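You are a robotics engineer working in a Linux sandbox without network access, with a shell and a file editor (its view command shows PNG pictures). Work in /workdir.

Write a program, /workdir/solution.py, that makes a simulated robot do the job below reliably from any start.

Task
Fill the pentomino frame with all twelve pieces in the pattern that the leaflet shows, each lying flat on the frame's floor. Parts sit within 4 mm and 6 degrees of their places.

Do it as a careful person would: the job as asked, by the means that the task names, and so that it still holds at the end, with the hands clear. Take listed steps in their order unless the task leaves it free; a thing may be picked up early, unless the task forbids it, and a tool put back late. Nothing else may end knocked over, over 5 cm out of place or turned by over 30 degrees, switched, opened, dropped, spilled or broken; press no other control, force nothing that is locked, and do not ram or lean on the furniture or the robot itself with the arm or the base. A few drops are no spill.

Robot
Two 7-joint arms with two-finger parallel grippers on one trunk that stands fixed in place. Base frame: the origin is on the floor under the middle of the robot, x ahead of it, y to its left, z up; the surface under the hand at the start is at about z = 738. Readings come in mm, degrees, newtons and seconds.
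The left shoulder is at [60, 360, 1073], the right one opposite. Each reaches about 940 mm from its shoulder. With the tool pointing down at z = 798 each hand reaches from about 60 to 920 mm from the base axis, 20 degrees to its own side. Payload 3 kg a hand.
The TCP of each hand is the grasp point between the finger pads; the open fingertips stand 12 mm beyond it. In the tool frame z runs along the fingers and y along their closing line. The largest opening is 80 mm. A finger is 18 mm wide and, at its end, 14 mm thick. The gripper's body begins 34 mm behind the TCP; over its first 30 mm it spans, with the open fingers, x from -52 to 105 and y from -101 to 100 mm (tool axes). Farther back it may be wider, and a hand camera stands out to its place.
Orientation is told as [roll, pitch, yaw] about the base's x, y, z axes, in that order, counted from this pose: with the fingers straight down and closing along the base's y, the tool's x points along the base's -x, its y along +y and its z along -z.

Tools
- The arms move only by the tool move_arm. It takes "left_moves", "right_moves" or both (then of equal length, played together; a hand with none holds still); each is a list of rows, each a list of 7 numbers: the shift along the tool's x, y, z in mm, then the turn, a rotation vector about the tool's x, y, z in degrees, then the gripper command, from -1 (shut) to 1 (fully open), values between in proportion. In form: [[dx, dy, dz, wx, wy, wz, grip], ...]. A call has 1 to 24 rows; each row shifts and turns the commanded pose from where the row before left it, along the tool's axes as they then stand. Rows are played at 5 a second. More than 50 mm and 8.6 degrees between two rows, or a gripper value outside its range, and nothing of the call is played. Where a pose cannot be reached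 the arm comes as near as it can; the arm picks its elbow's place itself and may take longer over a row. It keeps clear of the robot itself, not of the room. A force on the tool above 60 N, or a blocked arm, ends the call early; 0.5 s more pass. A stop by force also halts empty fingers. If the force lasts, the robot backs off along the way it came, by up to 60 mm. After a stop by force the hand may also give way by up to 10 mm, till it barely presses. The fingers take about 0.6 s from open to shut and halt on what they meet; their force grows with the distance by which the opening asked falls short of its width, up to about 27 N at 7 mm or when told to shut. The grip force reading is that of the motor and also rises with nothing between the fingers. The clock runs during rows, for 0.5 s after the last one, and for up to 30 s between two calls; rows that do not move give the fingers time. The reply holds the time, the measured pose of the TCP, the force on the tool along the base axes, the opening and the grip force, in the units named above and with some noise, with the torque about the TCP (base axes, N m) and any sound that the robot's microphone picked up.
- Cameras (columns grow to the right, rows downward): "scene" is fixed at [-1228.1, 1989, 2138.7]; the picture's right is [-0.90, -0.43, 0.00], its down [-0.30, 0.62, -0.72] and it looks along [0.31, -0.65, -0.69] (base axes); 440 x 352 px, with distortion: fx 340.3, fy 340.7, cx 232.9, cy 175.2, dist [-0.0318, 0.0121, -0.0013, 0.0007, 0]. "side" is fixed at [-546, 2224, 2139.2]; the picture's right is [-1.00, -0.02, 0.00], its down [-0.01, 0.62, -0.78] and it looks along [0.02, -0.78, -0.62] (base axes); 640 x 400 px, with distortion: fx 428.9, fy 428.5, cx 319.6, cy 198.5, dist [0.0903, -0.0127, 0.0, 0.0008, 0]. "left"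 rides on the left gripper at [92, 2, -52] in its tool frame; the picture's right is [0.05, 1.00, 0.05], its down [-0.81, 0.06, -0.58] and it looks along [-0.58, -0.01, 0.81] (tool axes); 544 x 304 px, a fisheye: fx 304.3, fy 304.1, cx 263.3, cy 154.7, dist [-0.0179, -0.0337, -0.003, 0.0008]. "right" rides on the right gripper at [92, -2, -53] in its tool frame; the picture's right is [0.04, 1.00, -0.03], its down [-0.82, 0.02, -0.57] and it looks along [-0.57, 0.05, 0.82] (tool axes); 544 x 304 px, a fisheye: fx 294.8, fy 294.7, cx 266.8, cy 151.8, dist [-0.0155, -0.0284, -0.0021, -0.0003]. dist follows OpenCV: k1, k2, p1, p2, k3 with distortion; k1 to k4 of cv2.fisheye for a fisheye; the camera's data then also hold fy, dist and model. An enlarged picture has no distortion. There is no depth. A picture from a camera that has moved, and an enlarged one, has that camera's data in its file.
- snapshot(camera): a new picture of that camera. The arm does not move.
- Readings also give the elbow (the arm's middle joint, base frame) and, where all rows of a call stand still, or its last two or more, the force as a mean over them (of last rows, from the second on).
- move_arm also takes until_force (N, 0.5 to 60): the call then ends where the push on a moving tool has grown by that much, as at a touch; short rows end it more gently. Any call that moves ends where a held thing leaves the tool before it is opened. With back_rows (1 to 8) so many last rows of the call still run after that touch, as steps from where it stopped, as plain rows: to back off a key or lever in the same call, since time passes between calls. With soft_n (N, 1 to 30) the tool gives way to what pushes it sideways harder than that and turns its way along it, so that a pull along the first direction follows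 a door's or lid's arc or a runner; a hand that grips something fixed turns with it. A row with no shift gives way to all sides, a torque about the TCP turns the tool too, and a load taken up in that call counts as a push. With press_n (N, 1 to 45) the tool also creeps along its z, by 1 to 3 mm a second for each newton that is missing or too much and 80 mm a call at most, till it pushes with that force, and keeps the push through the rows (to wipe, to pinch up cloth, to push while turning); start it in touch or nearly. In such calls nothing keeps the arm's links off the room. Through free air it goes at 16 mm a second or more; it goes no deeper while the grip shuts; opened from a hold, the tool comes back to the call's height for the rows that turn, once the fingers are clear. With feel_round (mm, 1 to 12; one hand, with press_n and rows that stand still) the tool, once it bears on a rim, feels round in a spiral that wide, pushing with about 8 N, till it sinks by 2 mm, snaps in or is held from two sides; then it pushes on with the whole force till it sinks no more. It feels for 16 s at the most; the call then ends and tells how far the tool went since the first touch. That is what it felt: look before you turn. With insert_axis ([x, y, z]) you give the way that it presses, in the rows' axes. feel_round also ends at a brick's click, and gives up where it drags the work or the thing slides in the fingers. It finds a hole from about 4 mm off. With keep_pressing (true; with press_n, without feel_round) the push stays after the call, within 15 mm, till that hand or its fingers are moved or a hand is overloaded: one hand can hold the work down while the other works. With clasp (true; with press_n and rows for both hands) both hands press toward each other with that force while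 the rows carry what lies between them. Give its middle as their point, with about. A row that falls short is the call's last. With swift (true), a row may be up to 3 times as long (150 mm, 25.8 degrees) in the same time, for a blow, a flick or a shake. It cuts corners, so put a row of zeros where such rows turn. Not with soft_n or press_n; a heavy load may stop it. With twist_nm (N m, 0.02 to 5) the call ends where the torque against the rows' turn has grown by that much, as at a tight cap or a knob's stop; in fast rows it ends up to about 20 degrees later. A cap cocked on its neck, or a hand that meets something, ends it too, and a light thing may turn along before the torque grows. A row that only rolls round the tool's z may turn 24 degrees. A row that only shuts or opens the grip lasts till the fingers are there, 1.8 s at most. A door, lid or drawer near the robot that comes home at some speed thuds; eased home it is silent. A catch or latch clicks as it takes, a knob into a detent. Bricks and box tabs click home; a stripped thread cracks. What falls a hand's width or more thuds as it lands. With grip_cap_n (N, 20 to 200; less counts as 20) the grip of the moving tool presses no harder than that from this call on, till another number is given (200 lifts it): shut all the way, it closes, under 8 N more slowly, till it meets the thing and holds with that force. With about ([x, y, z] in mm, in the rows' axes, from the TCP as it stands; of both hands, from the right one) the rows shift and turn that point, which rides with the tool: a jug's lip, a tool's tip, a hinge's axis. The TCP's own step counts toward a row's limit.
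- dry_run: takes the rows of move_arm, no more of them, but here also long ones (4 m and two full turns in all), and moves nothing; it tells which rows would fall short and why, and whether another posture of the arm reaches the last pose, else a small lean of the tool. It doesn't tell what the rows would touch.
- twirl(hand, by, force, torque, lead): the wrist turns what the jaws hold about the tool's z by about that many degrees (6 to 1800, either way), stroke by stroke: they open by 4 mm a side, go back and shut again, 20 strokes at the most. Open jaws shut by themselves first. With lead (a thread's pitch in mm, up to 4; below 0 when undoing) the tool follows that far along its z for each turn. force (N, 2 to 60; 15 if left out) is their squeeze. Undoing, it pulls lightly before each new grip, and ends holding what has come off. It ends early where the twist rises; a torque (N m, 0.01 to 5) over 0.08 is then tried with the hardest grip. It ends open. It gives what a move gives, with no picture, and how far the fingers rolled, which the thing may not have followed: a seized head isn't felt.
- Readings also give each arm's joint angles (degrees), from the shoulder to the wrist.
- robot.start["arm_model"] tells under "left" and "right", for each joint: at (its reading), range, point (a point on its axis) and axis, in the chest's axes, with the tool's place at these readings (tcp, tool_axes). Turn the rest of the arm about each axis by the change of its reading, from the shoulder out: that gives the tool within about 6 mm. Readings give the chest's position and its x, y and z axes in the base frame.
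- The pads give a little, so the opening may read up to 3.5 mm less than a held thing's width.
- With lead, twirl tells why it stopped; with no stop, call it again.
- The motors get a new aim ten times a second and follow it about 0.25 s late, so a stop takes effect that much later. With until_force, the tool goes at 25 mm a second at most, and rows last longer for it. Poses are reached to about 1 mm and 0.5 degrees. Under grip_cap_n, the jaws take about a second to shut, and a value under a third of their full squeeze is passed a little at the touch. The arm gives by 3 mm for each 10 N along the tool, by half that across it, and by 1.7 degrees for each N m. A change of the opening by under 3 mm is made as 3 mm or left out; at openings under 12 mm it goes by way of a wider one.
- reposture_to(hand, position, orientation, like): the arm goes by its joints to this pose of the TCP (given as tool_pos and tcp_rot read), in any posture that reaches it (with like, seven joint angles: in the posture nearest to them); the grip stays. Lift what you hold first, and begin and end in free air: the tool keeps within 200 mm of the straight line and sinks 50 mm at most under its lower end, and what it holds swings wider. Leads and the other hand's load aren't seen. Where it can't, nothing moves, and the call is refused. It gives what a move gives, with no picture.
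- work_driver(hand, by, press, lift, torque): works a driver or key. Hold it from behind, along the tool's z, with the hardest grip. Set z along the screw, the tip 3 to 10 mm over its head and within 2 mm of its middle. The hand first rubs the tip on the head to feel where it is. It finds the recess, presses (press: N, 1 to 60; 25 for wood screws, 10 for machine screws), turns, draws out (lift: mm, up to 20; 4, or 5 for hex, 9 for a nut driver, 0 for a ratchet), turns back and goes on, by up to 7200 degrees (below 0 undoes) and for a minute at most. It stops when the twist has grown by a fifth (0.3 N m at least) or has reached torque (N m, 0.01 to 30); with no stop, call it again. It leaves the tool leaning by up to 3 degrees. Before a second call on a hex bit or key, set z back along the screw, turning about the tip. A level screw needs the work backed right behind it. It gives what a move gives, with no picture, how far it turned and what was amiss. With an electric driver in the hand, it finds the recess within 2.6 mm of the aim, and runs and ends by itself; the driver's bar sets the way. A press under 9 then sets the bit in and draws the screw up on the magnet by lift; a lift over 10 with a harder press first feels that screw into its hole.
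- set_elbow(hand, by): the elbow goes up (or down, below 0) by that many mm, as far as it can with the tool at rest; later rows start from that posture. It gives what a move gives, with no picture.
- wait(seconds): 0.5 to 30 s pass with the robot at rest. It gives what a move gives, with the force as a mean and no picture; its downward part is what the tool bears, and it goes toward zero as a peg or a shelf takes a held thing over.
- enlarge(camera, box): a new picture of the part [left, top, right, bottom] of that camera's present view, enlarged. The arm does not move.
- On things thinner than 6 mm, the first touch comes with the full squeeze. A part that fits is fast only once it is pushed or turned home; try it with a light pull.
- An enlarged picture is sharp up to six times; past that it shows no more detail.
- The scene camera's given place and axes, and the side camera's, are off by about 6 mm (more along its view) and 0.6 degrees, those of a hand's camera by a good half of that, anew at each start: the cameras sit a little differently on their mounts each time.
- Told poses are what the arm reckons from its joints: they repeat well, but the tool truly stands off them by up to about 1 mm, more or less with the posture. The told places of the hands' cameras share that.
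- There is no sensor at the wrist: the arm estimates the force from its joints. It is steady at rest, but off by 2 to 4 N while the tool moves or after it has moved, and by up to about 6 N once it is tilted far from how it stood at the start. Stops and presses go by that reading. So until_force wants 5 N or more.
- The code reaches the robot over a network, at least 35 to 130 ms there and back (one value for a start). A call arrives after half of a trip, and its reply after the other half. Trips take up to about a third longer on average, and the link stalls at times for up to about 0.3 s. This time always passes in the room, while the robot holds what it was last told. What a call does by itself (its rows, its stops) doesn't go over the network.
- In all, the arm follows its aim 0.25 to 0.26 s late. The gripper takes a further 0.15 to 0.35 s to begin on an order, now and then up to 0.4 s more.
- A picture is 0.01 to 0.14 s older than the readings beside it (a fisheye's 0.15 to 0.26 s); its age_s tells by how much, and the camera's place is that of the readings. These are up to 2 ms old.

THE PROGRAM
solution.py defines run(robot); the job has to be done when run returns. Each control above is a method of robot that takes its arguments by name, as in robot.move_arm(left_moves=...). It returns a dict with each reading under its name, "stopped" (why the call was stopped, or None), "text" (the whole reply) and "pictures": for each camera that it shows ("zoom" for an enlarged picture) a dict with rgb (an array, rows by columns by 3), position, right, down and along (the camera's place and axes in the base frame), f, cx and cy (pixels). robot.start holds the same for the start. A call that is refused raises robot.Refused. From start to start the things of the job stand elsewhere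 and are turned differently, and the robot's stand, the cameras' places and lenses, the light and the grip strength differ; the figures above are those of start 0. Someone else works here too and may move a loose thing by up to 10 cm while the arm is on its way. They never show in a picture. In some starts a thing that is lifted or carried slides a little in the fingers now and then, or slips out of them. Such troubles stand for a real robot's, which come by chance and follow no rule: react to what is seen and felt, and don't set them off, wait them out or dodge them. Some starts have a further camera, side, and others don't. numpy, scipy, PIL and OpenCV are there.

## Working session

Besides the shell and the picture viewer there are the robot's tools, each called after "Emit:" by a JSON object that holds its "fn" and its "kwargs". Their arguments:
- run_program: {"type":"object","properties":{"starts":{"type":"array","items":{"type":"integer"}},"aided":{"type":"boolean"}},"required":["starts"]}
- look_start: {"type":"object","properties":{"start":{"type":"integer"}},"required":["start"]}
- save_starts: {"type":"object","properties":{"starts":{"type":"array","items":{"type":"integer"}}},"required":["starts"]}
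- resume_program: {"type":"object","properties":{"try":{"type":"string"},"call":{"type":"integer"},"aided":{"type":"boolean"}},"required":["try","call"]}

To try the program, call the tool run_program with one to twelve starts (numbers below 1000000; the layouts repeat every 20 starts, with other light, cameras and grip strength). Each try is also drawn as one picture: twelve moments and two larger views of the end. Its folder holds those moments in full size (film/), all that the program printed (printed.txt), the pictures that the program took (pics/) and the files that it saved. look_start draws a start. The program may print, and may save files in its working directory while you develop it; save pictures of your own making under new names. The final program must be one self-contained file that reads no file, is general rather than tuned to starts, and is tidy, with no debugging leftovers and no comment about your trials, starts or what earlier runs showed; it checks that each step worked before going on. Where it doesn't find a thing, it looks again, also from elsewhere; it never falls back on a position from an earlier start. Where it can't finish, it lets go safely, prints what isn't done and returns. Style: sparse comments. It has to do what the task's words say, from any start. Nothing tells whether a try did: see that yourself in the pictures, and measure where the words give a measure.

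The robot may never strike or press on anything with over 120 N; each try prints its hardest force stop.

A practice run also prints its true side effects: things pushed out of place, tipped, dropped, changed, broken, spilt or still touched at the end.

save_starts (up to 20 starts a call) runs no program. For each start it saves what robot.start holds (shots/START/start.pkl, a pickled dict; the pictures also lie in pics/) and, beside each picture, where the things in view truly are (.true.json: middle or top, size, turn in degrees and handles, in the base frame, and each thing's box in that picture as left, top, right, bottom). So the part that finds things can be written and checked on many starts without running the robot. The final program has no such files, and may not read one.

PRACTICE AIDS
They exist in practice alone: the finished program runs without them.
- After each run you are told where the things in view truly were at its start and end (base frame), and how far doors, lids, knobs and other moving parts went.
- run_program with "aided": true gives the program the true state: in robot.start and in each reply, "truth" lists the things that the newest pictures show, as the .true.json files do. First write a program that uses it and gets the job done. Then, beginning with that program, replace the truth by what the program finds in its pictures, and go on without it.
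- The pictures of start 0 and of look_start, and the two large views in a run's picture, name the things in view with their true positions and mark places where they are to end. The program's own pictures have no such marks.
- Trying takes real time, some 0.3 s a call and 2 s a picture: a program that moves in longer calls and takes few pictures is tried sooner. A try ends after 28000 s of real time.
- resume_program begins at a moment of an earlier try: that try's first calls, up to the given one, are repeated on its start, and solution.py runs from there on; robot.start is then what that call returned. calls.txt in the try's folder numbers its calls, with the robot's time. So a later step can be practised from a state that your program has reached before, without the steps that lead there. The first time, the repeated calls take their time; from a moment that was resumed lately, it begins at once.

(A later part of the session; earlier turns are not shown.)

```bash
cd /workdir && cat src/i_scene.py
```

```text
TABLE_HEIGHT = 738.0
ROUGH_CELL = 19.3
LEVEL = (5, 5, 0.02, 0.01, 0.01, 10)
CLOSE = (5, 3, 2, 1.2, 0.8, 0.6)
FINE = (1.2, 0.8, 0.5)

# How the cameras look at the empty frame: yaw, pitches, distance.
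FRAME_VIEWS = ((0, (20, 10, 0), 300), (75, (0, -10), 215), (-120, (0, -10), 215), (-10, (0, -10), 190),
               (-65, (0, -10), 240), (35, (-10, 0), 260))

# Where the cameras look for pieces: spots from the frame's middle, yaw, distance, heights in cells.
SWEEPS = (([(x, 10) for x in (-310, -100, 100, 310)], 0, 430, [1.0]),
          ([(0, 0)], 0, 270, [1.7, 2.6]),
          ([(0, 0)], -70, 270, [1.7, 2.6]),
          ([(x, y) for x in (-380, -130, 130, 380) for y in (-130, 140)], 30, 330, [1.0]))


class Scene:
    """What is known of the table, and the arm movements for looking at it."""

    def __init__(self, robot):
        self.arms = [Arm(robot, "left"), Arm(robot, "right")]
        self.size = ROUGH_CELL
        self.frame = self.frame_body = self.leaflet = None
        self.pieces = []
        self.held = None
        self.stale = True

    def at(self, x, y, z=0.0):
        return apply(self.frame, [x, y, z])

    def ahead(self):
        return yaw_of(self.frame) + 90

    def nearer_first(self, point):
        return sorted(self.arms, key=lambda arm: np.linalg.norm(point - arm.shoulder))

    def sheet(self):
        back = (BOARD_MIDDLE[1] + BOARD_HALF[1]) * self.size + LEAFLET_SET_BACK
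        return self.frame @ pose(turn([LEAFLET_SLOPE, 0, 0]), [0, back, -BOARD_HEIGHT * self.size])

    def occluders(self, but=None):
        return [(self.frame, self.frame_body.boxes)] + [
            (p.place, p.body.boxes) for p in self.pieces if p is not but and p.place is not None]

    def solids(self, but=None):
        table = -BOARD_HEIGHT * self.size
        low, high = (BOARD_MIDDLE - BOARD_HALF) * self.size, (BOARD_MIDDLE + BOARD_HALF) * self.size
        stops = (PLAN_IN_CELLS / 2 + 0.45) * self.size
        fixed = [[[-2000, -2000, table - 200], [2000, 2000, table]], [[*low, table], [*high, 0]],
                 [[*-stops, 0], [*stops, 0.45 * self.size]]]
        left, right = self.leaflet or (-320, 320)
        return [(self.frame, np.array(fixed)), (self.sheet(), np.array([[[left, 0, -150], [right, 305, 7.0]]])),
                *self.occluders(but)]

    def overhang(self, tool, width):
        """How far the hand reaches low over the table beside the board, where other things stand."""
        points = apply(inverse(self.frame) @ tool, hand_points(width))
        beyond = np.abs(points[:, 0]) - BOARD_HALF[0] * self.size - 30
        return max(0.0, np.minimum(beyond, 100 - points[:, 2]).max())

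    def park(self, arm):
        if not alike(arm.tool, arm.folded, 15, 5):
            if self.frame is not None and (arm.tool[2, 3] < self.frame[2, 3] + 140 or lean_of(arm.tool) > 20):
                clear = arm.aim[:3, 3] + 0.25 * (arm.folded[:3, 3] - arm.aim[:3, 3])
                arm.move(*self.route(arm, pose(tool_rotation(lean_and_yaw(arm.aim)[1]), clear)))
            arm.fold()

    def route(self, arm, goal):
        """Goals that lead up, over everything and down; the hand turns only well inside the board."""
        if self.frame is None:
            return [goal]
        points = hand_points(FULL_OPENING)
        if self.held and self.held.arm is arm:
            corners = apply(self.held.in_hand, self.held.piece.body.corners)
            points = np.vstack([points, corners + [0, 0, self.held.slack]])
        tops = [apply(p.place, p.body.corners)[:, 2].max() for p in self.pieces if p.place is not None]
        top = max([self.frame[2, 3] + (FLOOR + 1) * self.size, *tops]) + 12
        height = top - min(min(*(points @ t[2, :3]), arm.underside(t) - t[2, 3])
                           for t in [arm.aim, *arm.way(arm.aim, goal, 1e3)])
        legs = []
        for tool in (arm.aim, goal):
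            raised = shifted(tool, UP * max(0.0, height - tool[2, 3]))
            inside = np.clip(apply(inverse(self.frame), raised[:3, 3]), [-320, -1e3, -1e3], [320, 150, 1e3])
            legs.append([raised, pose(tool[:3, :3], self.at(*inside))])
        direct = arm.way(legs[0][0], legs[1][0], 20)
        allowed = max(self.overhang(leg[0], arm.width) for leg in legs) + 1
        solids = self.solids()
        if all(clearance(apply(t, points), solids) > 4 and self.overhang(t, arm.width) < allowed
               and arm.spare(t)[0] > 4 for t in direct):
            goals = [legs[0][0], legs[1][0], goal]
        else:
            goals = [*legs[0], *legs[1][::-1], goal]
        return [b for a, b in zip([arm.aim, *goals], goals) if not np.allclose(a, b, atol=1e-3)]

    def travel(self, arm, goal, **options):
        for other in self.arms:
            if other is not arm or (arm.twist > 60 and not self.held):
                self.park(other)
        arm.raise_elbow()
        stopped = arm.move(*self.route(arm, goal), **options)
        if stopped:
            if arm.opening > 0 or arm.width > 15:
                arm.out_of_reach.append(goal)
            raise Setback(stopped)

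    def face(self, arm, point, distance, yaws, pitches, above_middle=6):
        """Points a camera at a place, in the first of the postures that is free and in reach."""
        solids = self.solids() if self.frame is not None else []
        for pitch, yaw in itertools.product(pitches, yaws):
            tool = arm.facing(point, distance, yaw, pitch, above_middle)
            if arm.reaches(tool, 12) and clearance(apply(tool, hand_points(FULL_OPENING)), solids) > 10:
                arm.opening = FULL_OPENING
                self.travel(arm, tool, rest=2)
                return True
        return False

    def view(self, arm, points=None):
        view = arm.view(points)
        tone = board_tone(view, self.frame, self.size)
        view.board = arm.board = arm.board if tone is None else tone
        return view

    def search_frame(self):
        for x, y in ((620, -40), (620, 40), (620, -220), (620, 220), (500, -60), (740, 60)):
            point = np.array([x, y, TABLE_HEIGHT])
            arm = self.nearer_first(point)[0]
            if self.face(arm, point, 420, [0], (10, 0, -10), 10):
                guess = pose(yawed(-90), point + UP * BOARD_HEIGHT * self.size)
                fit = find_frame(arm.view(), self.size, guess, (220, 320), range(-30, 31, 2))
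                trace("frame", fit.support, fit.count, fit.place[:3, 3])  #DEV
                if fit.support > 0.8 and fit.count > 150:
                    self.frame, self.frame_body = levelled(fit.place, fit.place[2, 3]), frame_body(self.size)
                    return
        raise Setback("the frame was not found")

    def measure_frame(self):
        """Looks at the frame from several sides and touches its floor, with each hand."""
        size, sightings, touches = self.size, [], []
        for arm in self.nearer_first(self.frame[:3, 3])[::-1]:
            for yaw, pitches, distance in FRAME_VIEWS:
                yaws = self.ahead() + arm.side * yaw * np.array([1, 0.75, 0.5])
                enough = sum(hand == arm.hand for hand, _, _ in sightings) >= 4
                if not enough and self.face(arm, self.at(0, 0, size), distance, yaws, pitches, 8):
                    view = self.view(arm)
                    fit = find_frame(view, size, self.frame, (150, 170), (-2, 0, 2))
                    trace("calib", arm.hand, fit.support, fit.count)  #DEV
                    if fit.support > 0.88:
                        sightings.append((arm.hand, view.told, inverse(view.camera) @ fit.place))
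                        self.adopt(*calibrate(sightings, touches, size))
            if sum(hand == arm.hand for hand, _, _ in sightings) < 3:
                raise Setback("the frame could not be measured")
            floor = pose(tool_rotation(self.ahead()), self.at(0, 0, FLOOR * self.size + FINGERTIP))
            arm.opening = 20.0
            self.travel(arm, shifted(floor, 20 * UP), rest=1)
            arm.move(shifted(floor, -16 * UP), step=2, until_force=7)
            trace("touch", arm.tool[2, 3] - floor[2, 3])  #DEV
            if abs(arm.tool[2, 3] - floor[2, 3]) > 14:
                raise Setback("the frame's floor was not felt")
            touches.append(arm.tool[2, 3] - FINGERTIP)
            self.adopt(*calibrate(sightings, touches, size))
            arm.go(shifted(floor, 50 * UP))
        trace("size", self.size, self.frame[:3, 3], yaw_of(self.frame), np.array(touches) - self.at(0, 0, FLOOR * self.size)[2])  #DEV
        if np.ptp(touches) > 2.5:
            raise Setback("the hands felt the frame's floor at different heights")

    def adopt(self, corrections, frame, size):
        self.frame, self.size, self.frame_body = frame, size, frame_body(size)
        for arm in self.arms:
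            arm.correction = corrections.get(arm.hand, arm.correction)
            arm.keep_above = frame[2, 3] + (FLOOR + 1) * size + 12

    def read_leaflet(self):
        sheet = self.sheet()
        middle = 0.0
        for attempt, (aside, distance) in enumerate(((0, 380), (0, 380), (0, 440), (110, 400), (-110, 400))):
            point = apply(sheet, [middle + aside, 145, 0])
            arm = self.nearer_first(self.frame[:3, 3])[attempt == 2]
            yaws = (self.ahead(), (self.ahead() + arm.outward(point)) / 2)
            if not self.face(arm, point, distance, yaws, (-25, -18, -10, -32, -40), 6):
                continue
            whole = arm.view(apply(sheet, box_points([middle + aside - 290, 0, 0], [middle + aside + 290, 280, 0], 300)))
            plan = find_plan(whole, sheet)
            if plan is None:
                continue
            middle = apply(inverse(sheet), plan[:3, 3])[0] - 2 * PANEL[0]
            pattern = read_pattern(arm.view(apply(plan, 1.2 * plan_body().corners)), plan)
            panels = apply(plan, box_points([-4.3 * PANEL[0], 0, 0], [0, 2.2 * PANEL[1], 0], 40))
            trace("plan", apply(inverse(sheet), plan[:3, 3]), pattern is not None, whole.shows(panels).mean())  #DEV
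            if pattern and (whole.shows(panels).all() or attempt > 1):
                self.leaflet = (middle - 225, middle + 225)
                self.pieces = [Piece(name, pattern[name], printed, self.size)
                               for name, printed in read_steps(whole, plan, pattern).items()]
                trace("order", "".join(p.name for p in self.pieces))  #DEV
                return
        raise Setback("the leaflet could not be read")

    def resting(self, views, piece, fit):
        """Prefers a pose flat on the board, the table or the frame's floor where that fits as well."""
        place = piece.nearest_twin(fit.place, yawed(yaw_of(fit.place)))
        eye, others = views[0].eye, self.occluders(piece)
        if angle_between(place[:3, 2], UP) < 45:
            for level in (0, -BOARD_HEIGHT, FLOOR):
                height = self.frame[2, 3] + (level + 0.5) * self.size
                slide = (height - place[2, 3]) / (place[2, 3] - eye[2])
                if abs(slide) < 0.045:
                    guess = levelled(shifted(place, slide * (place[:3, 3] - eye)), height)
                    flat = fit_piece(views, piece, guess, CLOSE[1:], (5, 5, 0.15, 0.01, 0.01, 10), others)
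                    low = apply(flat.place, piece.centres) + (4 - 0.5 * self.size) * UP
                    if flat.support > fit.support - 0.04 and abs(clearance(low, self.solids(piece)) - 4) < 1.5:
                        return flat
        if np.linalg.norm(place[:3, 3] - eye) > 300:
            # From afar the distance is unsure, so the piece is moved along the line of sight till it rests.
            solids = self.solids(piece)
            along = (shifted(place, slide * (place[:3, 3] - eye)) for slide in np.arange(-0.07, 0.04, 0.003))
            place = next((p for p in along if clearance(apply(p, piece.sketch.points), solids) < 0.5), place)
        return Fit(place, fit.support, fit.count)

    def charts_from_above(self, spots, yaw, distance, levels):
        charts = []
        for x, y in spots:
            point = self.at(x, y, self.size)
            arm = self.nearer_first(point)[0]
            if self.face(arm, point, distance, [self.ahead() - arm.side * yaw], (10, 0, -10, -20), 10):
                view, half = self.view(arm), distance * np.array([0.64, 0.68])
                charts += [Chart(view, pose(None, self.at(x, y, level * self.size)), half, 2.5, self.seated_solids())
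                           for level in levels]
        return charts

    def seated(self):
        return [piece for piece in self.pieces if piece.seat is not None]

    def seated_solids(self):
        return [(p.place, p.body.boxes) for p in self.seated()]

    def survey(self):
        """Finds every piece that is not yet seated, looking again from elsewhere for doubtful ones."""
        supports = {piece: LIKELY for piece in self.pieces if piece.seat is None}
        for piece in supports:
            piece.place = None
        for sweep in SWEEPS:
            if all(support > SURE for support in supports.values()):
                break
            charts = self.charts_from_above(*sweep)
            for any_side, piece in itertools.product((False, True), supports):
                if charts and supports[piece] <= SURE:
                    fit, view = find_piece(charts, piece, any_side, self.seated_solids())
                    if fit.support > supports[piece]:
                        supports[piece], piece.place = fit.support, self.resting([view], piece, fit).place
                    trace("found", piece.name, fit.support, told(self, piece, piece.place))  #DEV
        self.stale = False

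    def look_closely(self, arm, piece, yaw):
        """Measures a loose piece from near by. False if it is not where it was thought to be."""
        point = piece.place[:3, 3]
        yaws = (yaw, arm.outward(point))
        if not any(self.face(arm, point, distance, yaws, (0, -12, -24), 3) for distance in (160, 210, 270)):
            return False
        view = self.view(arm, point + box_points([-62, -62, 0], [62, 62, 0], 200))
        others = self.occluders(piece)
        fit = fit_piece([view], piece, piece.place, CLOSE, others=others)
        for faces, top in itertools.product((piece.faces()[:1], piece.faces()), (0.5, 1.1, -0.1)):
            if fit.support < SURE:
                again = pose_near(view, piece, point + UP * top * self.size, faces, others)
                fit = max(fit, fit_piece([view], piece, again.place, CLOSE, others=others), key=by_support)
        fit = self.resting([view], piece, fit)
        trace("close", piece.name, arm.hand, fit.support, told(self, piece, fit.place))  #DEV
        if fit.support > LIKELY:
            piece.place = fit.place
        return fit.support > LIKELY

    def assembly(self):
        """The frame and the seated pieces as one body."""
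        parts = [(np.eye(4), self.frame_body)] + [(p.seat, p.body) for p in self.seated()]
        boxes = [apply(t, b.boxes.mean(1))[:, None] + b.boxes - b.boxes.mean(1)[:, None] for t, b in parts]
        return Body(np.vstack(boxes), np.vstack([apply(t, b.points) for t, b in parts]),
                    np.vstack([b.first @ t[:3, :3].T for t, b in parts]),
                    np.vstack([b.second @ t[:3, :3].T for t, b in parts]),
                    np.vstack([np.full((len(b.points), 1), b.bevel) for _, b in parts]),
                    np.concatenate([b.trust for _, b in parts]))

    def frame_views(self, arm):
        """Pictures of both halves of the frame, with the camera's pose corrected by its walls."""
        x, y = PLAN_IN_CELLS / 2 * self.size
        halves = [apply(self.frame, box_points([a, -y, self.size], [a + x, y, 1.6 * self.size], 300)) for a in (-x, 0)]
        for yaw, distance in ((0, 205), (30, 240), (-30, 240)):
            if not self.face(arm, self.at(0, 0, 1.4 * self.size), distance, [self.ahead() + yaw], (15, 8, 0, -10)):
                continue
            views = [self.view(arm, half) for half in halves]
            fit = fit_edges(views, self.frame_body, self.frame, (3, 2, 1, 0.7), (2, 2, 1, 0.1, 0.1, 1),
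                            self.seated_solids())
            trace("reg", fit.support, offset(inverse(self.frame) @ fit.place))  #DEV
            if fit.support > 0.5:
                for view in views:
                    view.camera = self.frame @ inverse(fit.place) @ view.camera
                return views
        raise Setback("the frame is not where it was")

    def seat_of(self, piece):
        """The pose of a piece in the frame's axes."""
        return piece.nearest_twin(inverse(self.frame) @ piece.place, np.eye(3))

    def seat(self, piece):
        piece.seat = levelled(self.seat_of(piece), piece.home[2, 3])
        piece.place = self.frame @ piece.seat

    def fit_on_floor(self, views, piece):
        """Fits a piece that was seated, searching the farther round its last pose the worse it fits."""
        neighbours = [(inverse(piece.home) @ p.home, p.body.boxes) for p in self.seated() if p is not piece]
        inner = np.array([COLUMNS, ROWS]) / 2 * self.size + 1

        def fitted(guess, reaches):
            corners = apply(inverse(self.frame) @ guess, piece.body.corners)[:, :2]
            into_wall = np.maximum(corners.max(0) - inner, 0) + np.minimum(corners.min(0) + inner, 0)
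            guess = shifted(guess, -self.frame[:3, :2] @ into_wall)
            others = self.occluders()[:1] + [(guess @ place, boxes) for place, boxes in neighbours]
            return fit_piece(views, piece, guess, reaches, LEVEL, others)

        fit = max(fitted(piece.place, FINE), fitted(piece.place, CLOSE[1:]), key=by_support)
        if fit.support < SURE:
            far = max((fitted(guess, CLOSE[1:]) for view in views for guess in slid_poses(view, piece)), key=by_support)
            fit = far if far.support > max(LIKELY, fit.support + 0.05) else fit
        if fit.support < 0.85:
            shifts = box_points([-2, -2, 0], [2, 2, 0], 1.4)
            fit = max(fit, *(fitted(shifted(fit.place, shift), FINE) for shift in shifts), key=by_support)
        return fit

    def inspect(self, arm):
        """Measures the pieces on the frame's floor; those that are not found there count as loose again."""
        views = self.frame_views(arm) if self.seated() else []
        for piece, fit in [(piece, self.fit_on_floor(views, piece)) for piece in self.seated()]:
            trace("  seat", piece.name, fit.support, offset(inverse(self.frame @ piece.home) @ fit.place)[[0, 1, 5]], quiet=alike(piece.place, fit.place, .6, .6) and fit.support > .7)  #DEV
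            if fit.support > LIKELY:
                piece.place, piece.seat = fit.place, inverse(self.frame) @ fit.place
            else:
                piece.seat, self.stale = None, True
```

```bash
cd /workdir && cat src/j_plan.py; cat src/z_dev.py; cat dev/probe_survey.py
```

```text
SWINGS = (0, -10, 10, -20, 20, -32, 32, -44, 44, -56, 56)


class Planner(Scene):
    """Chooses arms, grasps and places."""

    def __init__(self, robot):
        super().__init__(robot)
        self.failed_picks = []

    def tried(self, tool):
        return sum(alike(tool, earlier, 8, 12) for earlier in self.failed_picks)

    def opening_for(self, tool, grasp, solids):
        """The widest opening that fits between the neighbours, and the room that it leaves."""
        for extra in (16, 11, 7):
            opening = min(grasp.width + extra, FULL_OPENING)
            room = clearance(apply(tool, np.vstack([hand_points(opening), finger_points(grasp.width)])), solids)
            if room > 2:
                break
        return opening, room

    def pick_cost(self, arm, tool, grasp, solids):
        if lean_of(tool) > 60 or not arm.reaches(tool):
            return np.inf
        opening, room = self.opening_for(tool, grasp, solids)
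        if room < 2:
            return np.inf
        return (grasp.off_centre + 3 * max(0, 7 - room) + 2 * (grasp.width + 16 - opening)
                + 2 * self.overhang(tool, opening) + max(0, 25 - arm.spare(tool)[0]) + 0.3 * lean_of(tool)
                + 30 * self.tried(tool))

    def direct_plan(self, piece, place):
        """The best arm and grasp for taking a piece from place into the frame in one go."""
        solids, best = self.solids(piece), (100, None)
        for grasp, arm in itertools.product(grasps_of(piece, place, PINCH_DEPTH), self.arms):
            ends = [self.frame @ piece.home @ twin @ grasp.on_piece for twin in piece.symmetries]
            spares = [arm.spare(end)[0] for end in ends if lean_of(end) < 1 and arm.reaches(end, 20)]
            if spares:
                cost = self.pick_cost(arm, place @ grasp.on_piece, grasp, solids) + 0.5 * max(0, 50 - max(spares))
                best = min(best, (cost, (arm, grasp)), key=lambda plan: plan[0])
        return best[1]

    def on_board(self, points):
        return (np.abs(apply(inverse(self.frame), points)[:, :2] / self.size - BOARD_MIDDLE) < BOARD_HALF).all()

    def free_spots(self, piece):
        """Places on the board with room for a piece, those handy for both arms first."""
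        low, high = (BOARD_MIDDLE - BOARD_HALF + 2) * self.size, (BOARD_MIDDLE + BOARD_HALF - 3) * self.size
        spots = apply(self.frame, box_points([*low, self.size / 2], [*high, self.size / 2], 20))
        room = np.min([box_distance(apply(inverse(place), spots), boxes) for place, boxes in self.occluders(piece)], 0)
        far = np.max([np.linalg.norm((spots - arm.shoulder)[:, :2], axis=1) for arm in self.arms], axis=0)
        return [spots[k] for k in np.argsort(np.maximum(far, 720) - 3 * np.minimum(room, 70)) if room[k] > 36]

    def stopovers(self, arm, piece, in_hand, width, pitch):
        """Poses on the board at which an arm can lay down a piece that it holds so."""
        solids, neighbours, hand = self.solids(piece), self.occluders(piece), hand_points(width + 12)
        turns = [tool_rotation(self.ahead() + yaw, pitch) @ in_hand[:3, :3]
                 for yaw in sorted(range(-150, 181, 30), key=abs)]
        for spot, rotation in itertools.product(self.free_spots(piece), turns):
            place = pose(rotation, [*spot[:2], self.frame[2, 3] - (piece.body.corners @ rotation[2]).min()])
            tool, corners = place @ inverse(in_hand), apply(place, piece.body.corners)
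            if (self.on_board(corners) and clearance(corners, neighbours, 20) > 16 and arm.reaches(tool, 12)
                    and not self.overhang(tool, width) and clearance(apply(tool, hand), solids) > 2):
                yield place

    def stopover_plan(self, piece, place):
        """The best (cost, arm, grasp) for laying a piece elsewhere, tipped toward its proper side."""
        solids, plans = self.solids(piece), []
        for depth in (FIRM_DEPTH, PINCH_DEPTH):
            for grasp, arm in itertools.product(grasps_of(piece, place, depth, SWINGS), self.arms):
                cost = self.pick_cost(arm, place @ grasp.on_piece, grasp, solids) + 4 * (FIRM_DEPTH - depth)
                if np.isfinite(cost):
                    plans += [(cost + more, arm, grasp, pitch)
                              for more, pitch in layings(piece, inverse(grasp.on_piece), grasp.width)[:12:5]]
        for cost, arm, grasp, pitch in sorted(plans, key=lambda plan: plan[0])[:40]:
            if next(self.stopovers(arm, piece, inverse(grasp.on_piece), grasp.width, pitch), None) is not None:
                return cost, arm, grasp
        return np.inf, self.nearer_first(place[:3, 3])[0], None

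    def resting_places(self, hold):
        """Places for laying down a held piece; first those from which it is soonest home."""
        piece = hold.piece
        for _, pitch in layings(piece, hold.in_hand, hold.width)[::5]:
            places = list(itertools.islice(self.stopovers(hold.arm, piece, hold.in_hand, hold.width, pitch), 150))
            if places and piece.flips_needed(places[0][2, :3]):
                yield min(places[:24:3], key=lambda place: self.stopover_plan(piece, place)[0])
            else:
                yield from (place for place in places if self.direct_plan(piece, place))
            yield from places

    def push_plan(self, piece):
        """An arm, its pose with the shut fingers behind a piece, and a push toward more room or nearer by."""
        solids, neighbours = self.solids(piece), self.occluders(piece)
        middle, corners = piece.place[:3, 3], apply(piece.place, piece.body.corners) + 3 * UP
        needed = min(2.5, clearance(corners, neighbours) - 0.5)

        def cost(shift):
            far = min(np.linalg.norm((middle + shift - arm.shoulder)[:2]) for arm in self.arms)
            behind = apply(inverse(self.frame), middle + shift)[1]
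            return (max(far, 750) + max(behind, 140) + 0.1 * np.linalg.norm(shift)
                    + 100 * (not self.on_board(corners + shift)) - 2 * clearance(corners + shift, neighbours, 25))

        def free(arm, tool):
            return arm.reaches(tool, 6) and clearance(apply(tool, SHUT_HAND), solids) > 2.5

        shifts = []
        for way in range(0, 360, 15):
            steps = (length * yawed(way)[:, 0] for length in range(10, 71, 10))
            steps = list(itertools.takewhile(lambda s: clearance(corners + s, neighbours) > needed, steps))
            shifts += sorted(steps, key=cost)[:1]
        choices = itertools.product(shifts, (0, -10, 10, -20, 20, -32, 32))
        for shift, aside in sorted(choices, key=lambda choice: cost(choice[0]) + 2 * abs(choice[1])):
            way = unit(shift)
            line = middle + aside * np.cross(UP, way) + np.arange(-70, 40, 2.0)[:, None] * way
            if clearance(line, [(piece.place, piece.body.boxes)]) > -3:
                continue
            for pitch, yaw in itertools.product((0, -15, -28, 36, 46), (0, -10, 10, -20, 20, -45, 45, -90, 90)):
                tool = fingertips_at(np.zeros(3), tool_rotation(self.ahead() + yaw + 180 * (pitch > 0), pitch))
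                fingers = apply(inverse(piece.place), apply(tool, finger_points(0)) + line[:, None])
                tool = shifted(tool, line[np.argmax(box_distance(fingers, piece.body.boxes).min(1) < 6.5)])
                for arm in self.nearer_first(middle):
                    if not self.tried(tool) and all(free(arm, shifted(tool, k / 7 * shift)) for k in range(8)):
                        return arm, tool, shift + 4 * way
        return None

    def shove_plan(self, astray):
        """A push, as above, that takes a piece on the frame's floor homeward, if need be by way of others."""
        solids, options = self.solids(), []
        wanted = unit((astray.home - astray.seat)[:3, 3])
        for piece in self.seated():
            for centre, side in itertools.product(piece.centres, SIDES):
                face, face_at_home = (apply(t, centre + np.r_[side, 0] * self.size / 2) for t in (piece.seat, piece.home))
                inward = -piece.seat[:3, :2] @ side
                depth = (face_at_home - face) @ inward
                aside = abs(np.cross(astray.seat[:3, 3] - face, inward)[2])
                if depth > 0.8 and (piece is astray or inward @ wanted > 0.3):
                    options.append((depth * (1.5 + inward @ wanted) - 0.04 * aside, face, inward, min(depth, 10)))
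        for _, face, inward, depth in sorted(options, key=lambda option: -option[0]):
            tips, way = self.at(*(face - 13 * inward)[:2], WALL_TOP * self.size + 2.5), self.frame[:3, :3] @ inward
            for half_turn, arm in itertools.product((0, 180), self.nearer_first(tips)):
                tool = fingertips_at(tips, tool_rotation(np.degrees(np.arctan2(way[1], way[0])) + half_turn))
                if arm.reaches(tool, 20) and not self.tried(tool) and clearance(apply(tool, SHUT_HAND), solids) > 2:
                    return arm, tool, (4.3 + depth) * way
        return None

    def crowding(self, piece, needed):
        """The seated piece that reaches farthest into a piece's gap, if that leaves less room than needed."""
        solids = [(p.seat, p.body.boxes) for p in self.seated()]
        if side_gaps(piece, roomiest(piece, solids), solids).min() > needed:
            return None
        return self.seated()[np.argmin([side_gaps(piece, piece.home, [solid]).min() for solid in solids])]

    def leeway(self, piece):
        """Which way from its home a piece keeps clear of the wall, and which way it is best left.

        It is left so as to widen the gap for each later piece that goes between it and another.
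        """
        inside = set(itertools.product(range(COLUMNS), range(ROWS)))
        off_wall = -sum((np.array(side) for side in SIDES if piece.beside(side) - inside), np.zeros(2))
        filled = {cell for other in self.seated() for cell in other.cells}
        aside = np.zeros(2)
        for later in self.pieces:
            if later.seat is None and later is not piece:
                for dx, dy in SIDES:
                    if later.beside((dx, dy)) & set(piece.cells) and later.beside((-dx, -dy)) & filled:
                        aside += (dx, dy)
                filled |= set(later.cells)
        return np.r_[off_wall, 0], np.r_[np.sign(aside), 0]



import pickle, time, builtins, traceback
_COL = dict(L='brown', N='orange', U='blue', X='yellow', F='pink', T='teal', Z='green', P='beige', V='purple', W='red', I='black', Y='cream')
_S = dict(n=0, log=None, truth={}, t=0)
def _fmt(x):
    if isinstance(x, np.ndarray): return '[' + ' '.join('%.2f' % v for v in x.ravel()) + ']'
    if isinstance(x, (float, np.floating)): return '%.2f' % x
    return str(x)
def trace(*a, quiet=False):
    if not quiet: builtins.print(_S['n'], *map(_fmt, a), file=_S['log'], flush=True)
def print(*a):
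    trace('!!', *a)
    if not str(a[0]).startswith(('Piece', 'Laying')): builtins.print(*a)
def offset(t): return np.r_[t[:3, 3], turn_of(t)]
def told(job, pc, X):
    if X is None: return None
    c = np.array(pc.cells, float); off = np.r_[(c.min(0) + c.max(0)) / 2 - c.mean(0), 0] * pc.size
    return '(%.0f %.0f %.0f) yaw %.0f tilt %.0f' % (*apply(X, off), yaw_of(X), angle_between(X[:3, 2], UP))
class _Rec:
    def __init__(s, robot):
        s.r = robot; s.start = robot.start; s.Refused = robot.Refused; s.calls = []
    def __getattr__(s, name):
        def f(**k):
            _S['n'] += 1
            try: r = getattr(s.r, name)(**k)
            except s.Refused as e:
                _S['n'] -= 1; trace('!! REFUSED', name, e); raise
            s.calls.append((name, k, r))
            _S['t'] = r.get('t', _S['t'])
            odd = [l for l in r['text'].split('\n') if not l.startswith(('left_', 'right_', 'chest', 't:')) and 'joints allow' not in l and 'times; it has' not in l and 'so far' not in l and not (name == 'set_elbow' and l.endswith('row 1')) and 'as much as was asked' not in l]
            if odd: trace("   >", " | ".join(odd).replace("the force on the tool changed by as much as was asked; the commanded pose now lies on the row\x27s line, as far along as the tool got", "TOUCH")[:260])
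            return r
        return f
_run = run
def run(robot):
    _S['log'] = open('log.txt', 'w'); rec = _Rec(robot); t = time.time(); c = time.process_time()
    try:
        globals().get('_test', _run)(rec)
    except Exception:
        trace('CRASH', traceback.format_exc()); raise
    finally:
        trace('end: real', time.time() - t, 'cpu', time.process_time() - c, 'sim', _S['t'])
        pickle.dump((robot.start, rec.calls), open('rec.pkl', 'wb'))
def _test(robot):
    job = Job(robot); job.prepare(); out = []
    for sweep in SWEEPS:
        out.append([(c.view, c.plane, c.half * c.step) for c in job.charts_from_above(*sweep)])
    T = {t['name']: t for r in [robot.start] + [c[2] for c in robot.calls] for t in r.get('truth', [])}
    close = []
    for p in job.pieces:
        t = T.get(_COL[p.name] + ' pentomino')
        if t and (p.name in 'LPIY' or t['centre'][2] < job.frame[2, 3] + 7):
            pt = np.array(t['centre']); arm = job.nearer_first(pt)[0]
            if any(job.face(arm, pt, d, (job.ahead() + 40, arm.outward(pt)), (0, -12, -24), 3) for d in (160, 210, 270)):
                close.append((p.name, job.view(arm, pt + box_points([-62, -62, 0], [62, 62, 0], 200))))
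    def pack(v): return {**v.__dict__, 'rgb': v.rgb.astype(np.uint8)}
    pickle.dump(dict(T=T, frame=job.frame, size=job.size, leaflet=job.leaflet, start=robot.start, pieces=[(p.name, p.cells, p.tone) for p in job.pieces],
                     sweeps=[[(pack(v), pl, h) for v, pl, h in s] for s in out], close=[(n, pack(v)) for n, v in close]), open('survey.pkl', 'wb'))
    robot.calls.clear()
```

```bash
cd /workdir && cat src/k_job.py; cat dev/lib.py dev/replay.py
```

```text
TOUCH = 6.0
NUDGES = ((0, 0, 0), (0.5, 0.5, 0), (-0.5, -0.5, 0), (0.9, -0.9, 0), (-0.9, 0.9, 0))
TRIES = 8
SETBACKS = 36


class Job(Planner):
    """Moves the pieces."""

    def pick(self, arm, piece, grasp):
        tool = piece.place @ grasp.on_piece
        arm.opening, _ = self.opening_for(tool, grasp, self.solids(piece))
        self.travel(arm, tool @ pose(None, [0, 0, -22]), rest=2)
        if abs(arm.width - arm.opening) > 2:
            arm.set_fingers(arm.opening)
        view = self.view(arm, apply(piece.place, 1.3 * piece.body.corners))
        fit = fit_edges([view], piece.body, piece.place, CLOSE[1:], (2, 2, 2, 0.5, 0.5, 2), self.occluders(piece))
        trace("above", fit.support, fit.count, offset(inverse(piece.place) @ fit.place))  #DEV
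        if fit.support < 0.5 or not alike(fit.place, piece.place, 4, 6):
            raise Setback("it is not under the fingers")
        self.failed_picks.append(tool)
        arm.go(tool, step=5, until_force=10)
        arm.set_fingers(0)
        trace("pick", piece.name, arm.hand, arm.width - grasp.width, "w", grasp.width, "lean", lean_of(tool))  #DEV
        if not -4 < arm.width - grasp.width < 1.5:
            raise Setback("the fingers did not close on it")
        in_hand = inverse(grasp.on_piece)
        in_hand[[0, 2], 3] = (inverse(arm.tool) @ piece.place)[[0, 2], 3]
        self.held, piece.place = Hold(arm, piece, in_hand), None
        arm.go(shifted(arm.aim, 25 * UP), step=13, rest=1)
        self.measure_held()
        self.failed_picks.pop()

    def measure_held(self):
        """Measures how the piece sits in the fingers, in which it may have slid or swung."""
        hold = self.held
        if abs(hold.arm.width - hold.width) > 4:
            hold.slack = 35.0
            raise Setback("it slipped in the fingers")
        body = hold.piece.body
        view = self.view(hold.arm, apply(hold.place(), 1.35 * body.corners))

        def fitted(slide, swing):
            freedom = np.r_[5, 5, 5, np.clip(np.abs(hold.in_hand[1, :3]).round() * swing, 0.3, None)]
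            return fit_edges([view], body, view.tool @ slide @ hold.in_hand, (3, 2, 1.2, 0.7, 0.5), freedom,
                             self.occluders())

        fit, swung = fitted(np.eye(4), 0), fitted(np.eye(4), 10)
        if swung.support > fit.support + 0.02 or not alike(fit.place, swung.place, 2, 1):
            fit = swung
        if fit.support < SURE:
            slides = [pose(None, [x, 0, z + 8]) @ pose(turn([0, swing, 0])) @ pose(None, [0, 0, -8])
                      for x in (0, -6, 6) for z in (0, 4, -5) for swing in (0, -10, 10, -22, 22, -40, 40)]
            best = max((fitted(slide, 10) for slide in slides), key=by_support)
            fit = best if best.support > fit.support + 0.1 else fit
        trace("held", fit.support, fit.count, offset(inverse(view.tool) @ fit.place @ inverse(hold.in_hand)), "swing", offset(inverse(view.tool) @ swung.place @ inverse(hold.in_hand))[4])  #DEV
        if fit.support < 0.5:
            hold.slack = 35.0
            raise Setback("it is not seen in the fingers")
        hold.in_hand, hold.slack = inverse(view.tool) @ fit.place, 0.0

    def let_go(self, arm, extra):
        arm.set_fingers(arm.width + extra)
        if self.held:
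            self.held.piece.place, self.held = self.held.place(), None
        arm.move(arm.aim @ pose(None, [0, 0, -22]), step=12)

    def lay_down(self):
        hold, taken = self.held, []
        for place in self.resting_places(hold):
            if any(alike(place, other, 70, 181) for other in taken):
                continue
            trace("lay", told(self, hold.piece, place), "lean", lean_of(hold.tool_for(place)))  #DEV
            self.travel(hold.arm, hold.tool_for(place, 25 + hold.slack), step=35)
            hold.arm.move(hold.tool_for(place, -0.5), step=4, until_force=8)
            if hold.slack or hold.place()[2, 3] < place[2, 3] + 8:
                return self.let_go(hold.arm, 10)
            self.stale = True
            taken.append(place)
            self.measure_held()
        raise Setback("there is no room to lay it down")

    def lower(self, place, height):
        """Lowers the held piece gently to a height over a place. False if it meets something."""
        hold = self.held
        hold.arm.move(hold.tool_for(place, height), step=3, until_force=TOUCH)
        trace("lower", height, offset(inverse(shifted(place, height * UP)) @ hold.place())[[0, 1, 2, 5]])  #DEV
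        return hold.place()[2, 3] < place[2, 3] + height + 1.0

    def line_up(self, entry, neighbours):
        """Brings the held piece just above its gap. Returns the aim at which it lines up best."""
        hold, aim = self.held, entry
        room = side_gaps(hold.piece, entry, neighbours).min()
        for attempt in range(8):
            # The arm ignores very small steps, so each correction is a fresh approach from above.
            hold.arm.go(hold.tool_for(aim, self.size + 6.5), hold.tool_for(aim, self.size + 1.5), step=3)
            now = levelled(hold.place(), entry[2, 3])
            if side_gaps(hold.piece, now, neighbours).min() > 0.9 or alike(now, entry, 0.25, 0.25):
                break
            if abs(side_gaps(hold.piece, now, neighbours).min() - room) < 0.15 + 0.03 * attempt:
                break
            off = inverse(now) @ entry
            aim = aim @ pose(yawed(0.7 * yaw_of(off)), 0.6 * off[:3, 3])
        trace("lineup", attempt, "room", room, "gap", side_gaps(hold.piece, now, neighbours).min(), offset(inverse(entry) @ now)[[0, 1, 5]], "depth", hold.depth())  #DEV
        return aim

    def frame_under_hand(self):
        """The frame's pose as the camera sees it beside the held piece, so that both share its errors."""
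        view = self.view(self.held.arm)
        view.carried = [(self.held.place(), self.held.piece.body.boxes + [[-1.5], [1.5]])]
        fit = fit_edges([view], self.assembly(), self.frame, (2.5, 1.5, 1, 0.7, 0.5), (0.7, 0.7, 0.3, 0.03, 0.03, 0.2))
        trace("hover", fit.support, fit.count, offset(inverse(self.frame @ self.held.piece.home) @ fit.place @ self.held.piece.home))  #DEV
        if fit.support < 0.5:
            raise Setback("the frame does not look as it did")
        return fit.place

    def turn_for_frame(self):
        """Of the ways round in which the held piece fits its home, takes the easiest for the arm."""
        hold = self.held

        def ease(twin):
            tool = self.frame @ hold.piece.home @ twin @ inverse(hold.in_hand)
            return lean_of(tool) < 45, min(hold.arm.spare(tool)[:2])

        hold.in_hand = hold.in_hand @ inverse(max(hold.piece.symmetries, key=ease))

    def insert(self):
        """Puts the held piece in its place.

        The pieces stand higher than the wall. So it first goes down beside its neighbours,
        then slides over the wall against them, and only then goes down past the wall.
        """
        hold = self.held
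        arm, piece = hold.arm, hold.piece
        self.turn_for_frame()
        seated = [(p.seat, p.body.boxes) for p in self.seated()]
        entry = roomiest(piece, seated)
        off_wall, aside = self.leeway(piece)
        wall = (WALL_TOP - FLOOR) * self.size
        trace("entry", offset(inverse(piece.home) @ entry)[[0, 1, 5]], off_wall[:2], aside[:2], "yaw", lean_and_yaw(hold.tool_for(self.frame))[1] - self.ahead())  #DEV
        for attempt, nudge in enumerate(NUDGES):
            self.travel(arm, hold.tool_for(self.frame @ entry, self.size + 9), step=35, rest=2)
            self.measure_held()
            if lean_of(hold.tool_for(self.frame)) > 6 or not 2.5 < hold.depth() < wall - 1.5:
                return self.lay_down()
            frame = self.frame_under_hand()
            aim = self.line_up(frame @ shifted(entry, nudge), [(frame @ seat, boxes) for seat, boxes in seated])
            past_wall = frame @ shifted(piece.home, np.where(off_wall, off_wall * min(0.4 + 0.4 * attempt, 1), 1.2 * aside))
            seat = frame @ shifted(piece.home, aside * np.where(aside * off_wall < 0, 0.7, 1.2))
            fingers = apply(hold.tool_for(seat), np.vstack([finger_points(hold.width + e) for e in (0, 8)]))
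            lowest = 0.4 if clearance(fingers, self.seated_solids()) > 1 else hold.depth() + 0.6
            if not self.lower(aim, wall + 3):
                continue
            arm.move(hold.tool_for(past_wall, wall + 1.5), step=3, until_force=12)
            if self.lower(past_wall, max(lowest + 1, 5)):
                break
        else:
            raise Setback("it did not go in")
        arm.move(hold.tool_for(seat, lowest), step=3, rest=1, until_force=10)
        self.measure_held()
        trace("home", offset(inverse(frame @ piece.home) @ hold.place()))  #DEV
        if not alike(hold.place(), shifted(seat, lowest * UP), 3, 5):
            raise Setback("it caught on an edge")
        self.let_go(arm, 6)
        piece.place = self.frame @ levelled(inverse(frame) @ piece.place, piece.home[2, 3])
        self.press_home(arm, piece, lean_and_yaw(arm.tool)[1])

    def touch(self, arm, tool):
        """Sets the shut fingertips down at a pose. Returns how far above it they met something."""
        if not alike(arm.aim, shifted(tool, 25 * UP), 30, 10):
            self.travel(arm, shifted(tool, 25 * UP))
        arm.set_fingers(0)
        arm.move(shifted(tool, 14 * UP), step=5, until_force=10)
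        arm.move(shifted(tool, -4 * UP), step=3, until_force=TOUCH)
        trace("touch", arm.tool[2, 3] - tool[2, 3])  #DEV
        return arm.tool[2, 3] - tool[2, 3]

    def press_home(self, arm, piece, yaw):
        """Feels whether a piece lies on the frame's floor, rubs it down if not, and looks at it."""
        tool = fingertips_at(piece.top_faces(self.frame @ piece.home)[0], tool_rotation(yaw))
        height = self.touch(arm, tool)
        if height > 1.8:
            pressed = shifted(arm.tool, -1.5 * UP)
            arm.move(pressed, *[shifted(pressed, 2 * self.frame[:3, :2] @ side) for side in SIDES], pressed, step=2)
            arm.move(shifted(pressed, 16 * UP), step=8)
            height = self.touch(arm, tool)
        arm.move(shifted(arm.tool, 20 * UP), step=12)
        if height > 1.8:
            raise Setback("it does not lie on the frame's floor")
        self.seat(piece)
        self.inspect(arm)

    def push(self, arm, tool, shift, force=10):
        """Pushes sideways with the shut fingers. Returns how far they went."""
        arm.opening = 0.0
        self.travel(arm, shifted(tool, 25 * UP), rest=1)
        arm.set_fingers(0)
        self.failed_picks.append(tool)
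        trace("push", arm.hand, tool[:3, 3], shift, "lean", lean_of(tool))  #DEV
        arm.go(tool, step=5, until_force=8)
        arm.move(shifted(tool, shift), step=5, until_force=force)
        gone = arm.tool[:3, 3] - tool[:3, 3]
        clear = shifted(arm.aim, -4 * unit(shift))
        arm.move(clear, shifted(clear, 25 * UP), step=12)
        return gone

    def plan(self, piece, homeward):
        """The arm, the grasp or None, and whether that grasp takes the piece into the frame."""
        direct = homeward and self.direct_plan(piece, piece.place)
        return (*direct, True) if direct else (*self.stopover_plan(piece, piece.place)[1:], False)

    def advance(self, piece, homeward):
        """Takes a piece one step on: into the frame if wanted and possible, else to a better place."""
        arm, grasp, _ = self.plan(piece, homeward)
        yaw = lean_and_yaw(piece.place @ grasp.on_piece)[1] if grasp else self.ahead()
        if not self.look_closely(arm, piece, yaw + 50 * (piece.tries % 3 == 2)):
            raise Setback("it is not where it was seen")
        arm, grasp, direct = self.plan(piece, homeward)
        off = inverse(piece.home) @ self.seat_of(piece)
        if np.linalg.norm(off[:2, 3]) < 3.3 and alike(off, np.eye(4), 12, 15) and (not grasp or piece.tries % 2):
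            self.press_home(self.nearer_first(piece.place[:3, 3])[0], piece, self.ahead())
        elif direct:
            self.pick(arm, piece, grasp)
            self.insert()
        elif grasp:
            self.pick(arm, piece, grasp)
            self.lay_down()
        elif alike(off, levelled(off, 0), 2, 3) and alike(off, np.eye(4), 30, 28):
            self.seat(piece)
        elif plan := self.push_plan(piece):
            piece.place = shifted(piece.place, self.push(*plan) * [0.8, 0.8, 0])
        else:
            raise Setback("it cannot be gripped where it lies")

    def free_hands(self):
        """After a setback, puts down whatever is still in the fingers."""
        for arm in self.arms:
            if arm.opening > 0:
                continue
            for _ in range(3):
                arm.move(rest=2)
                if self.held is None or arm.width < 8:
                    break
                try:
                    self.lay_down()
                except Setback as setback:
                    print(f"Laying a piece down failed: {setback}")
            if arm.opening == 0 and arm.width >= 8:
                if self.held:
                    arm.move(shifted(arm.aim, -150 * UP), step=5, until_force=8)
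                self.let_go(arm, 10)
            elif self.held and self.held.arm is arm:
                self.held = None

    def in_the_way(self, piece):
        """Loose pieces that lie over a piece's home."""
        space = apply(self.frame @ piece.home, np.vstack([piece.body.corners + k * self.size * UP for k in (0, 1)]))
        return [other for other in self.pieces if other is not piece and other.seat is None
                and other.place is not None and not alike(self.seat_of(other), other.home, 3.3, 4)
                and clearance(space, [(other.place, other.body.boxes)]) < 8]

    def work_on(self, piece):
        if self.stale or piece.place is None:
            self.inspect(self.nearer_first(self.frame[:3, 3])[0])
            self.survey()
        if piece.is_home():
            return
        astray = [p for p in self.seated() if not p.is_home()]
        if piece.seat is None and not astray:
            astray = [self.crowding(piece, 0.3 if piece.tries > 2 else -0.1)]
        for other in filter(None, astray):
            if plan := self.shove_plan(other):
                self.push(*plan, force=15)
                return self.inspect(plan[0])
        piece.seat = None
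        if piece.place is None:
            piece.tries += 3
            raise Setback("it was not found")
        blocking = self.in_the_way(piece)
        self.advance(blocking[0] if blocking else piece, not blocking)

    def fill(self):
        setbacks = 0
        for limit in (TRIES, 2 * TRIES):
            while setbacks < SETBACKS and (waiting := [p for p in self.pieces if not p.is_home() and p.tries < limit]):
                try:
                    self.work_on(waiting[0])
                except Setback as setback:
                    print(f"Piece {waiting[0].name}: {setback}")
                    setbacks += 1
                    self.stale = True
                    self.free_hands()
                waiting[0].tries += 1
            for arm in self.arms:
                arm.out_of_reach.clear()

    def prepare(self):
        for _ in range(3):
            try:
                self.search_frame()
                self.measure_frame()
                self.read_leaflet()
                return
            except Setback as setback:
                print(f"Getting ready failed: {setback}")


def run(robot):
    job = Job(robot)
    try:
        job.prepare()
        job.fill()
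    except robot.Refused as refusal:
        print(f"The robot refused a call: {refusal}")
        job.free_hands()
    for arm in job.arms:
        job.park(arm)
    left = [piece.name for piece in job.pieces if not piece.is_home()] if job.pieces else list(SHAPES)
    print(f"Not done: pieces {', '.join(left)} are not in their places." if left else "All twelve pieces are in place.")
import glob,pickle,sys,time,json
_src=''.join(open(f).read() for f in sorted(glob.glob('/workdir/src/[a-y]_*.py')))
open('/workdir/dev/sol.py','w').write(_src)
sys.path.insert(0,'/workdir/dev')
import sol
from sol import *
np.set_printoptions(precision=2,suppress=True,linewidth=170)
PAT=["LLLLTTTPPI","LNNNFTPPPI","NNFFFTVVVI","UUXFZZWWVI","UXXXZWWYVI","UUXZZWYYYY"]
CELLS={n:[(x,5-r) for r in range(6) for x in range(10) if PAT[r][x]==n] for n in SHAPES}
COL=dict(brown='L',orange='N',blue='U',yellow='X',pink='F',teal='T',green='Z',beige='P',purple='V',red='W',black='I',cream='Y')
STARTS=[101,202,304,407,512,614,717,819]
def load(s): return pickle.load(open(f'/workdir/runs/007_start{s}/out.pkl','rb'))
def mkview(o,c=np.eye(4)): return View(o['pic'],o['T'],o['width'],c)
def alltruth(O): return {t['name']:t for o in O for t in o['truth']}
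def frame_truth(T):
    t=T['pentomino frame']; p=T['pentomino board']['size'][0]*0.02378
    return pose(yawed(t['yaw']),np.array(t['centre'])-UP*0.55*p),p
def piece_truth(t,p):
    n=COL[t['name'].split()[0]]; c=np.array(CELLS[n],float); off=c.mean(0)-(c.min(0)+c.max(0))/2
    return n,pose(yawed(t['yaw']),t['centre'])@pose(None,np.r_[off*p,0])
def draw(view,items,k=2,others=()):
    im=cv2.resize(np.clip(view.rgb*1.3,0,255).astype(np.uint8),None,fx=k,fy=k,interpolation=cv2.INTER_CUBIC)
    for body,place in items:
        pts,seen,a,b=body.edges_seen(apply(inverse(place),view.eye)); W=apply(place,pts); seen&=view.shows(W,others)
        for q in (view.project(W[seen])+.5)*k-.5: cv2.circle(im,(int(q[0]*16),int(q[1]*16)),14,(0,255,0),-1,cv2.LINE_AA,4)
    return im[::-1,::-1]
def save(ims,cols=3,size=None,name='/workdir/dev/o.png'):
    if size: ims=[cv2.resize(i,(size,size),interpolation=cv2.INTER_AREA) for i in ims]
    ims=list(ims)
    while len(ims)%cols: ims.append(ims[0]*0)
    cv2.imwrite(name,np.vstack([np.hstack(ims[i:i+cols]) for i in range(0,len(ims),cols)])[:,:,::-1])
from lib import *
import importlib.util,io
class Stop(BaseException): pass
def replay(run,n):
    """new-code Job in the state that the run's own program had just before call n"""
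    d=glob.glob('/workdir/runs/'+run)[0]; st,C=pickle.load(open(d+'/rec.pkl','rb'))
    spec=importlib.util.spec_from_file_location('old',d+'/solution.py'); old=importlib.util.module_from_spec(spec); spec.loader.exec_module(old)
    old._S['log']=io.StringIO()
    class R:
        start=st; k=0
        class Refused(Exception): pass
        def __getattr__(s,name):
            def f(**kw):
                if R.k==n-1: raise Stop
                assert C[R.k][0]==name,(R.k,name); R.k+=1; return C[R.k-1][2]
            return f
    j=old.Job(R())
    try: j.prepare(); j.fill()
    except Stop: pass
    job=Job(R()); job.adopt({a.hand:a.correction for a in j.arms},j.frame,j.size); job.leaflet=j.leaflet
    for a,b in zip(job.arms,j.arms): a.tool,a.aim,a.width,a.board,a.opening=b.tool,b.aim,b.width,b.board,b.opening
    for p in j.pieces:
        q=Piece(p.name,p.cells,p.tone+PRINT_TO_BOARD,j.size); q.place,q.seat=p.place,p.seat; job.pieces.append(q)
    def view(k):
        pic=C[k-1][2]['pictures']['zoom']; arm=job.arms[C[k-1][1]['camera']=='right']
        w=[r for _,_,r in C[:k] if 'left_width' in r][-1][arm.hand+'_width']
        v=View(pic,camera_pose(pic)@inverse(arm.mount),w,arm.correction); t=board_tone(v,job.frame,job.size); v.board=arm.board if t is None else t
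        return v
    return job,view,C
def _fmt(x): return np.round(x,2) if isinstance(x,(float,np.floating,np.ndarray)) else x
sol.trace=lambda *a,quiet=False:print(*map(_fmt,a))
sol.offset=lambda t:np.r_[t[:3,3],turn_of(t)]
sol.told=lambda job,pc,X:None if X is None else '(%.0f %.0f %.0f) yaw %.0f tilt %.0f'%(*X[:3,3],yaw_of(X),angle_between(X[:3,2],UP))
def feed(job,view,*ks):
    it=iter(ks); job.face=lambda *a,**k:True; job.view=lambda *a:view(next(it))
```

```bash
cd /workdir && cat runs/012_start2009/log.txt | head -40; cat runs/012_start2009/calls.txt | head -40; ls runs/012_start2009 | head -20
```

```text
3 frame 0.94 222.25 [625.19 -123.67 754.45]
6 calib left 0.93 222.25
8 calib left 0.98 250.75
10 elbow left [331.00 217.90 1186.90] [311.10 196.00 1201.00] 34.09 [-16.58 -44.27 4.53 0.30 -0.10 176.06]
12 calib left 0.96 228.00
14 calib left 0.96 222.25
16 touch 1.11
21 calib right 0.91 228.00
23 calib right 0.98 225.00
25 elbow right [270.00 -341.80 1323.00] [261.00 -320.10 1327.00] -35.33 [-26.60 3.29 -0.15 0.15 -0.02 -176.52]
27 calib right 0.97 225.00
29 calib right 0.97 222.25
31    > stopped in row 13 (right hand): the force on the tool passed its limit at 60 N (the readings are from after the stop); the commanded pose is now the measured one
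31 touch -0.48
32 size 19.60 [629.48 -125.72 746.87] -98.63 [0.27 -0.23]
36 plan [160.50 46.00 0.00] True 1.00
36 order LNUXFTZPVWIY
86 end: real 112.99 cpu 6.38 sim 144.40
1 2.1 s reposture_to
2 4.3 s move_arm
3 4.3 s enlarge
4 7.3 s reposture_to
5 11.3 s move_arm
6 11.3 s enlarge
7 14.4 s move_arm
8 14.5 s enlarge
9 20.0 s move_arm
10 21.3 s set_elbow
11 22.2 s move_arm
12 22.2 s enlarge
13 26.4 s move_arm
14 26.4 s enlarge
15 28.0 s move_arm
16 31.4 s move_arm
17 32.7 s move_arm
18 34.3 s move_arm
19 36.6 s reposture_to
20 39.9 s move_arm
21 40.0 s enlarge
22 43.3 s move_arm
23 43.3 s enlarge
24 49.0 s move_arm
25 50.1 s set_elbow
26 51.0 s move_arm
27 51.1 s enlarge
28 55.3 s move_arm
29 55.4 s enlarge
30 57.0 s move_arm
31 60.1 s move_arm
32 61.1 s move_arm
33 62.8 s move_arm
34 64.2 s move_arm
35 64.2 s enlarge
36 64.6 s enlarge
37 66.4 s move_arm
38 67.3 s move_arm
39 69.5 s reposture_to
40 72.4 s move_arm
calls.txt
film
film.png
log.txt
pics
printed.txt
rec.pkl
solution.py
survey.pkl
```

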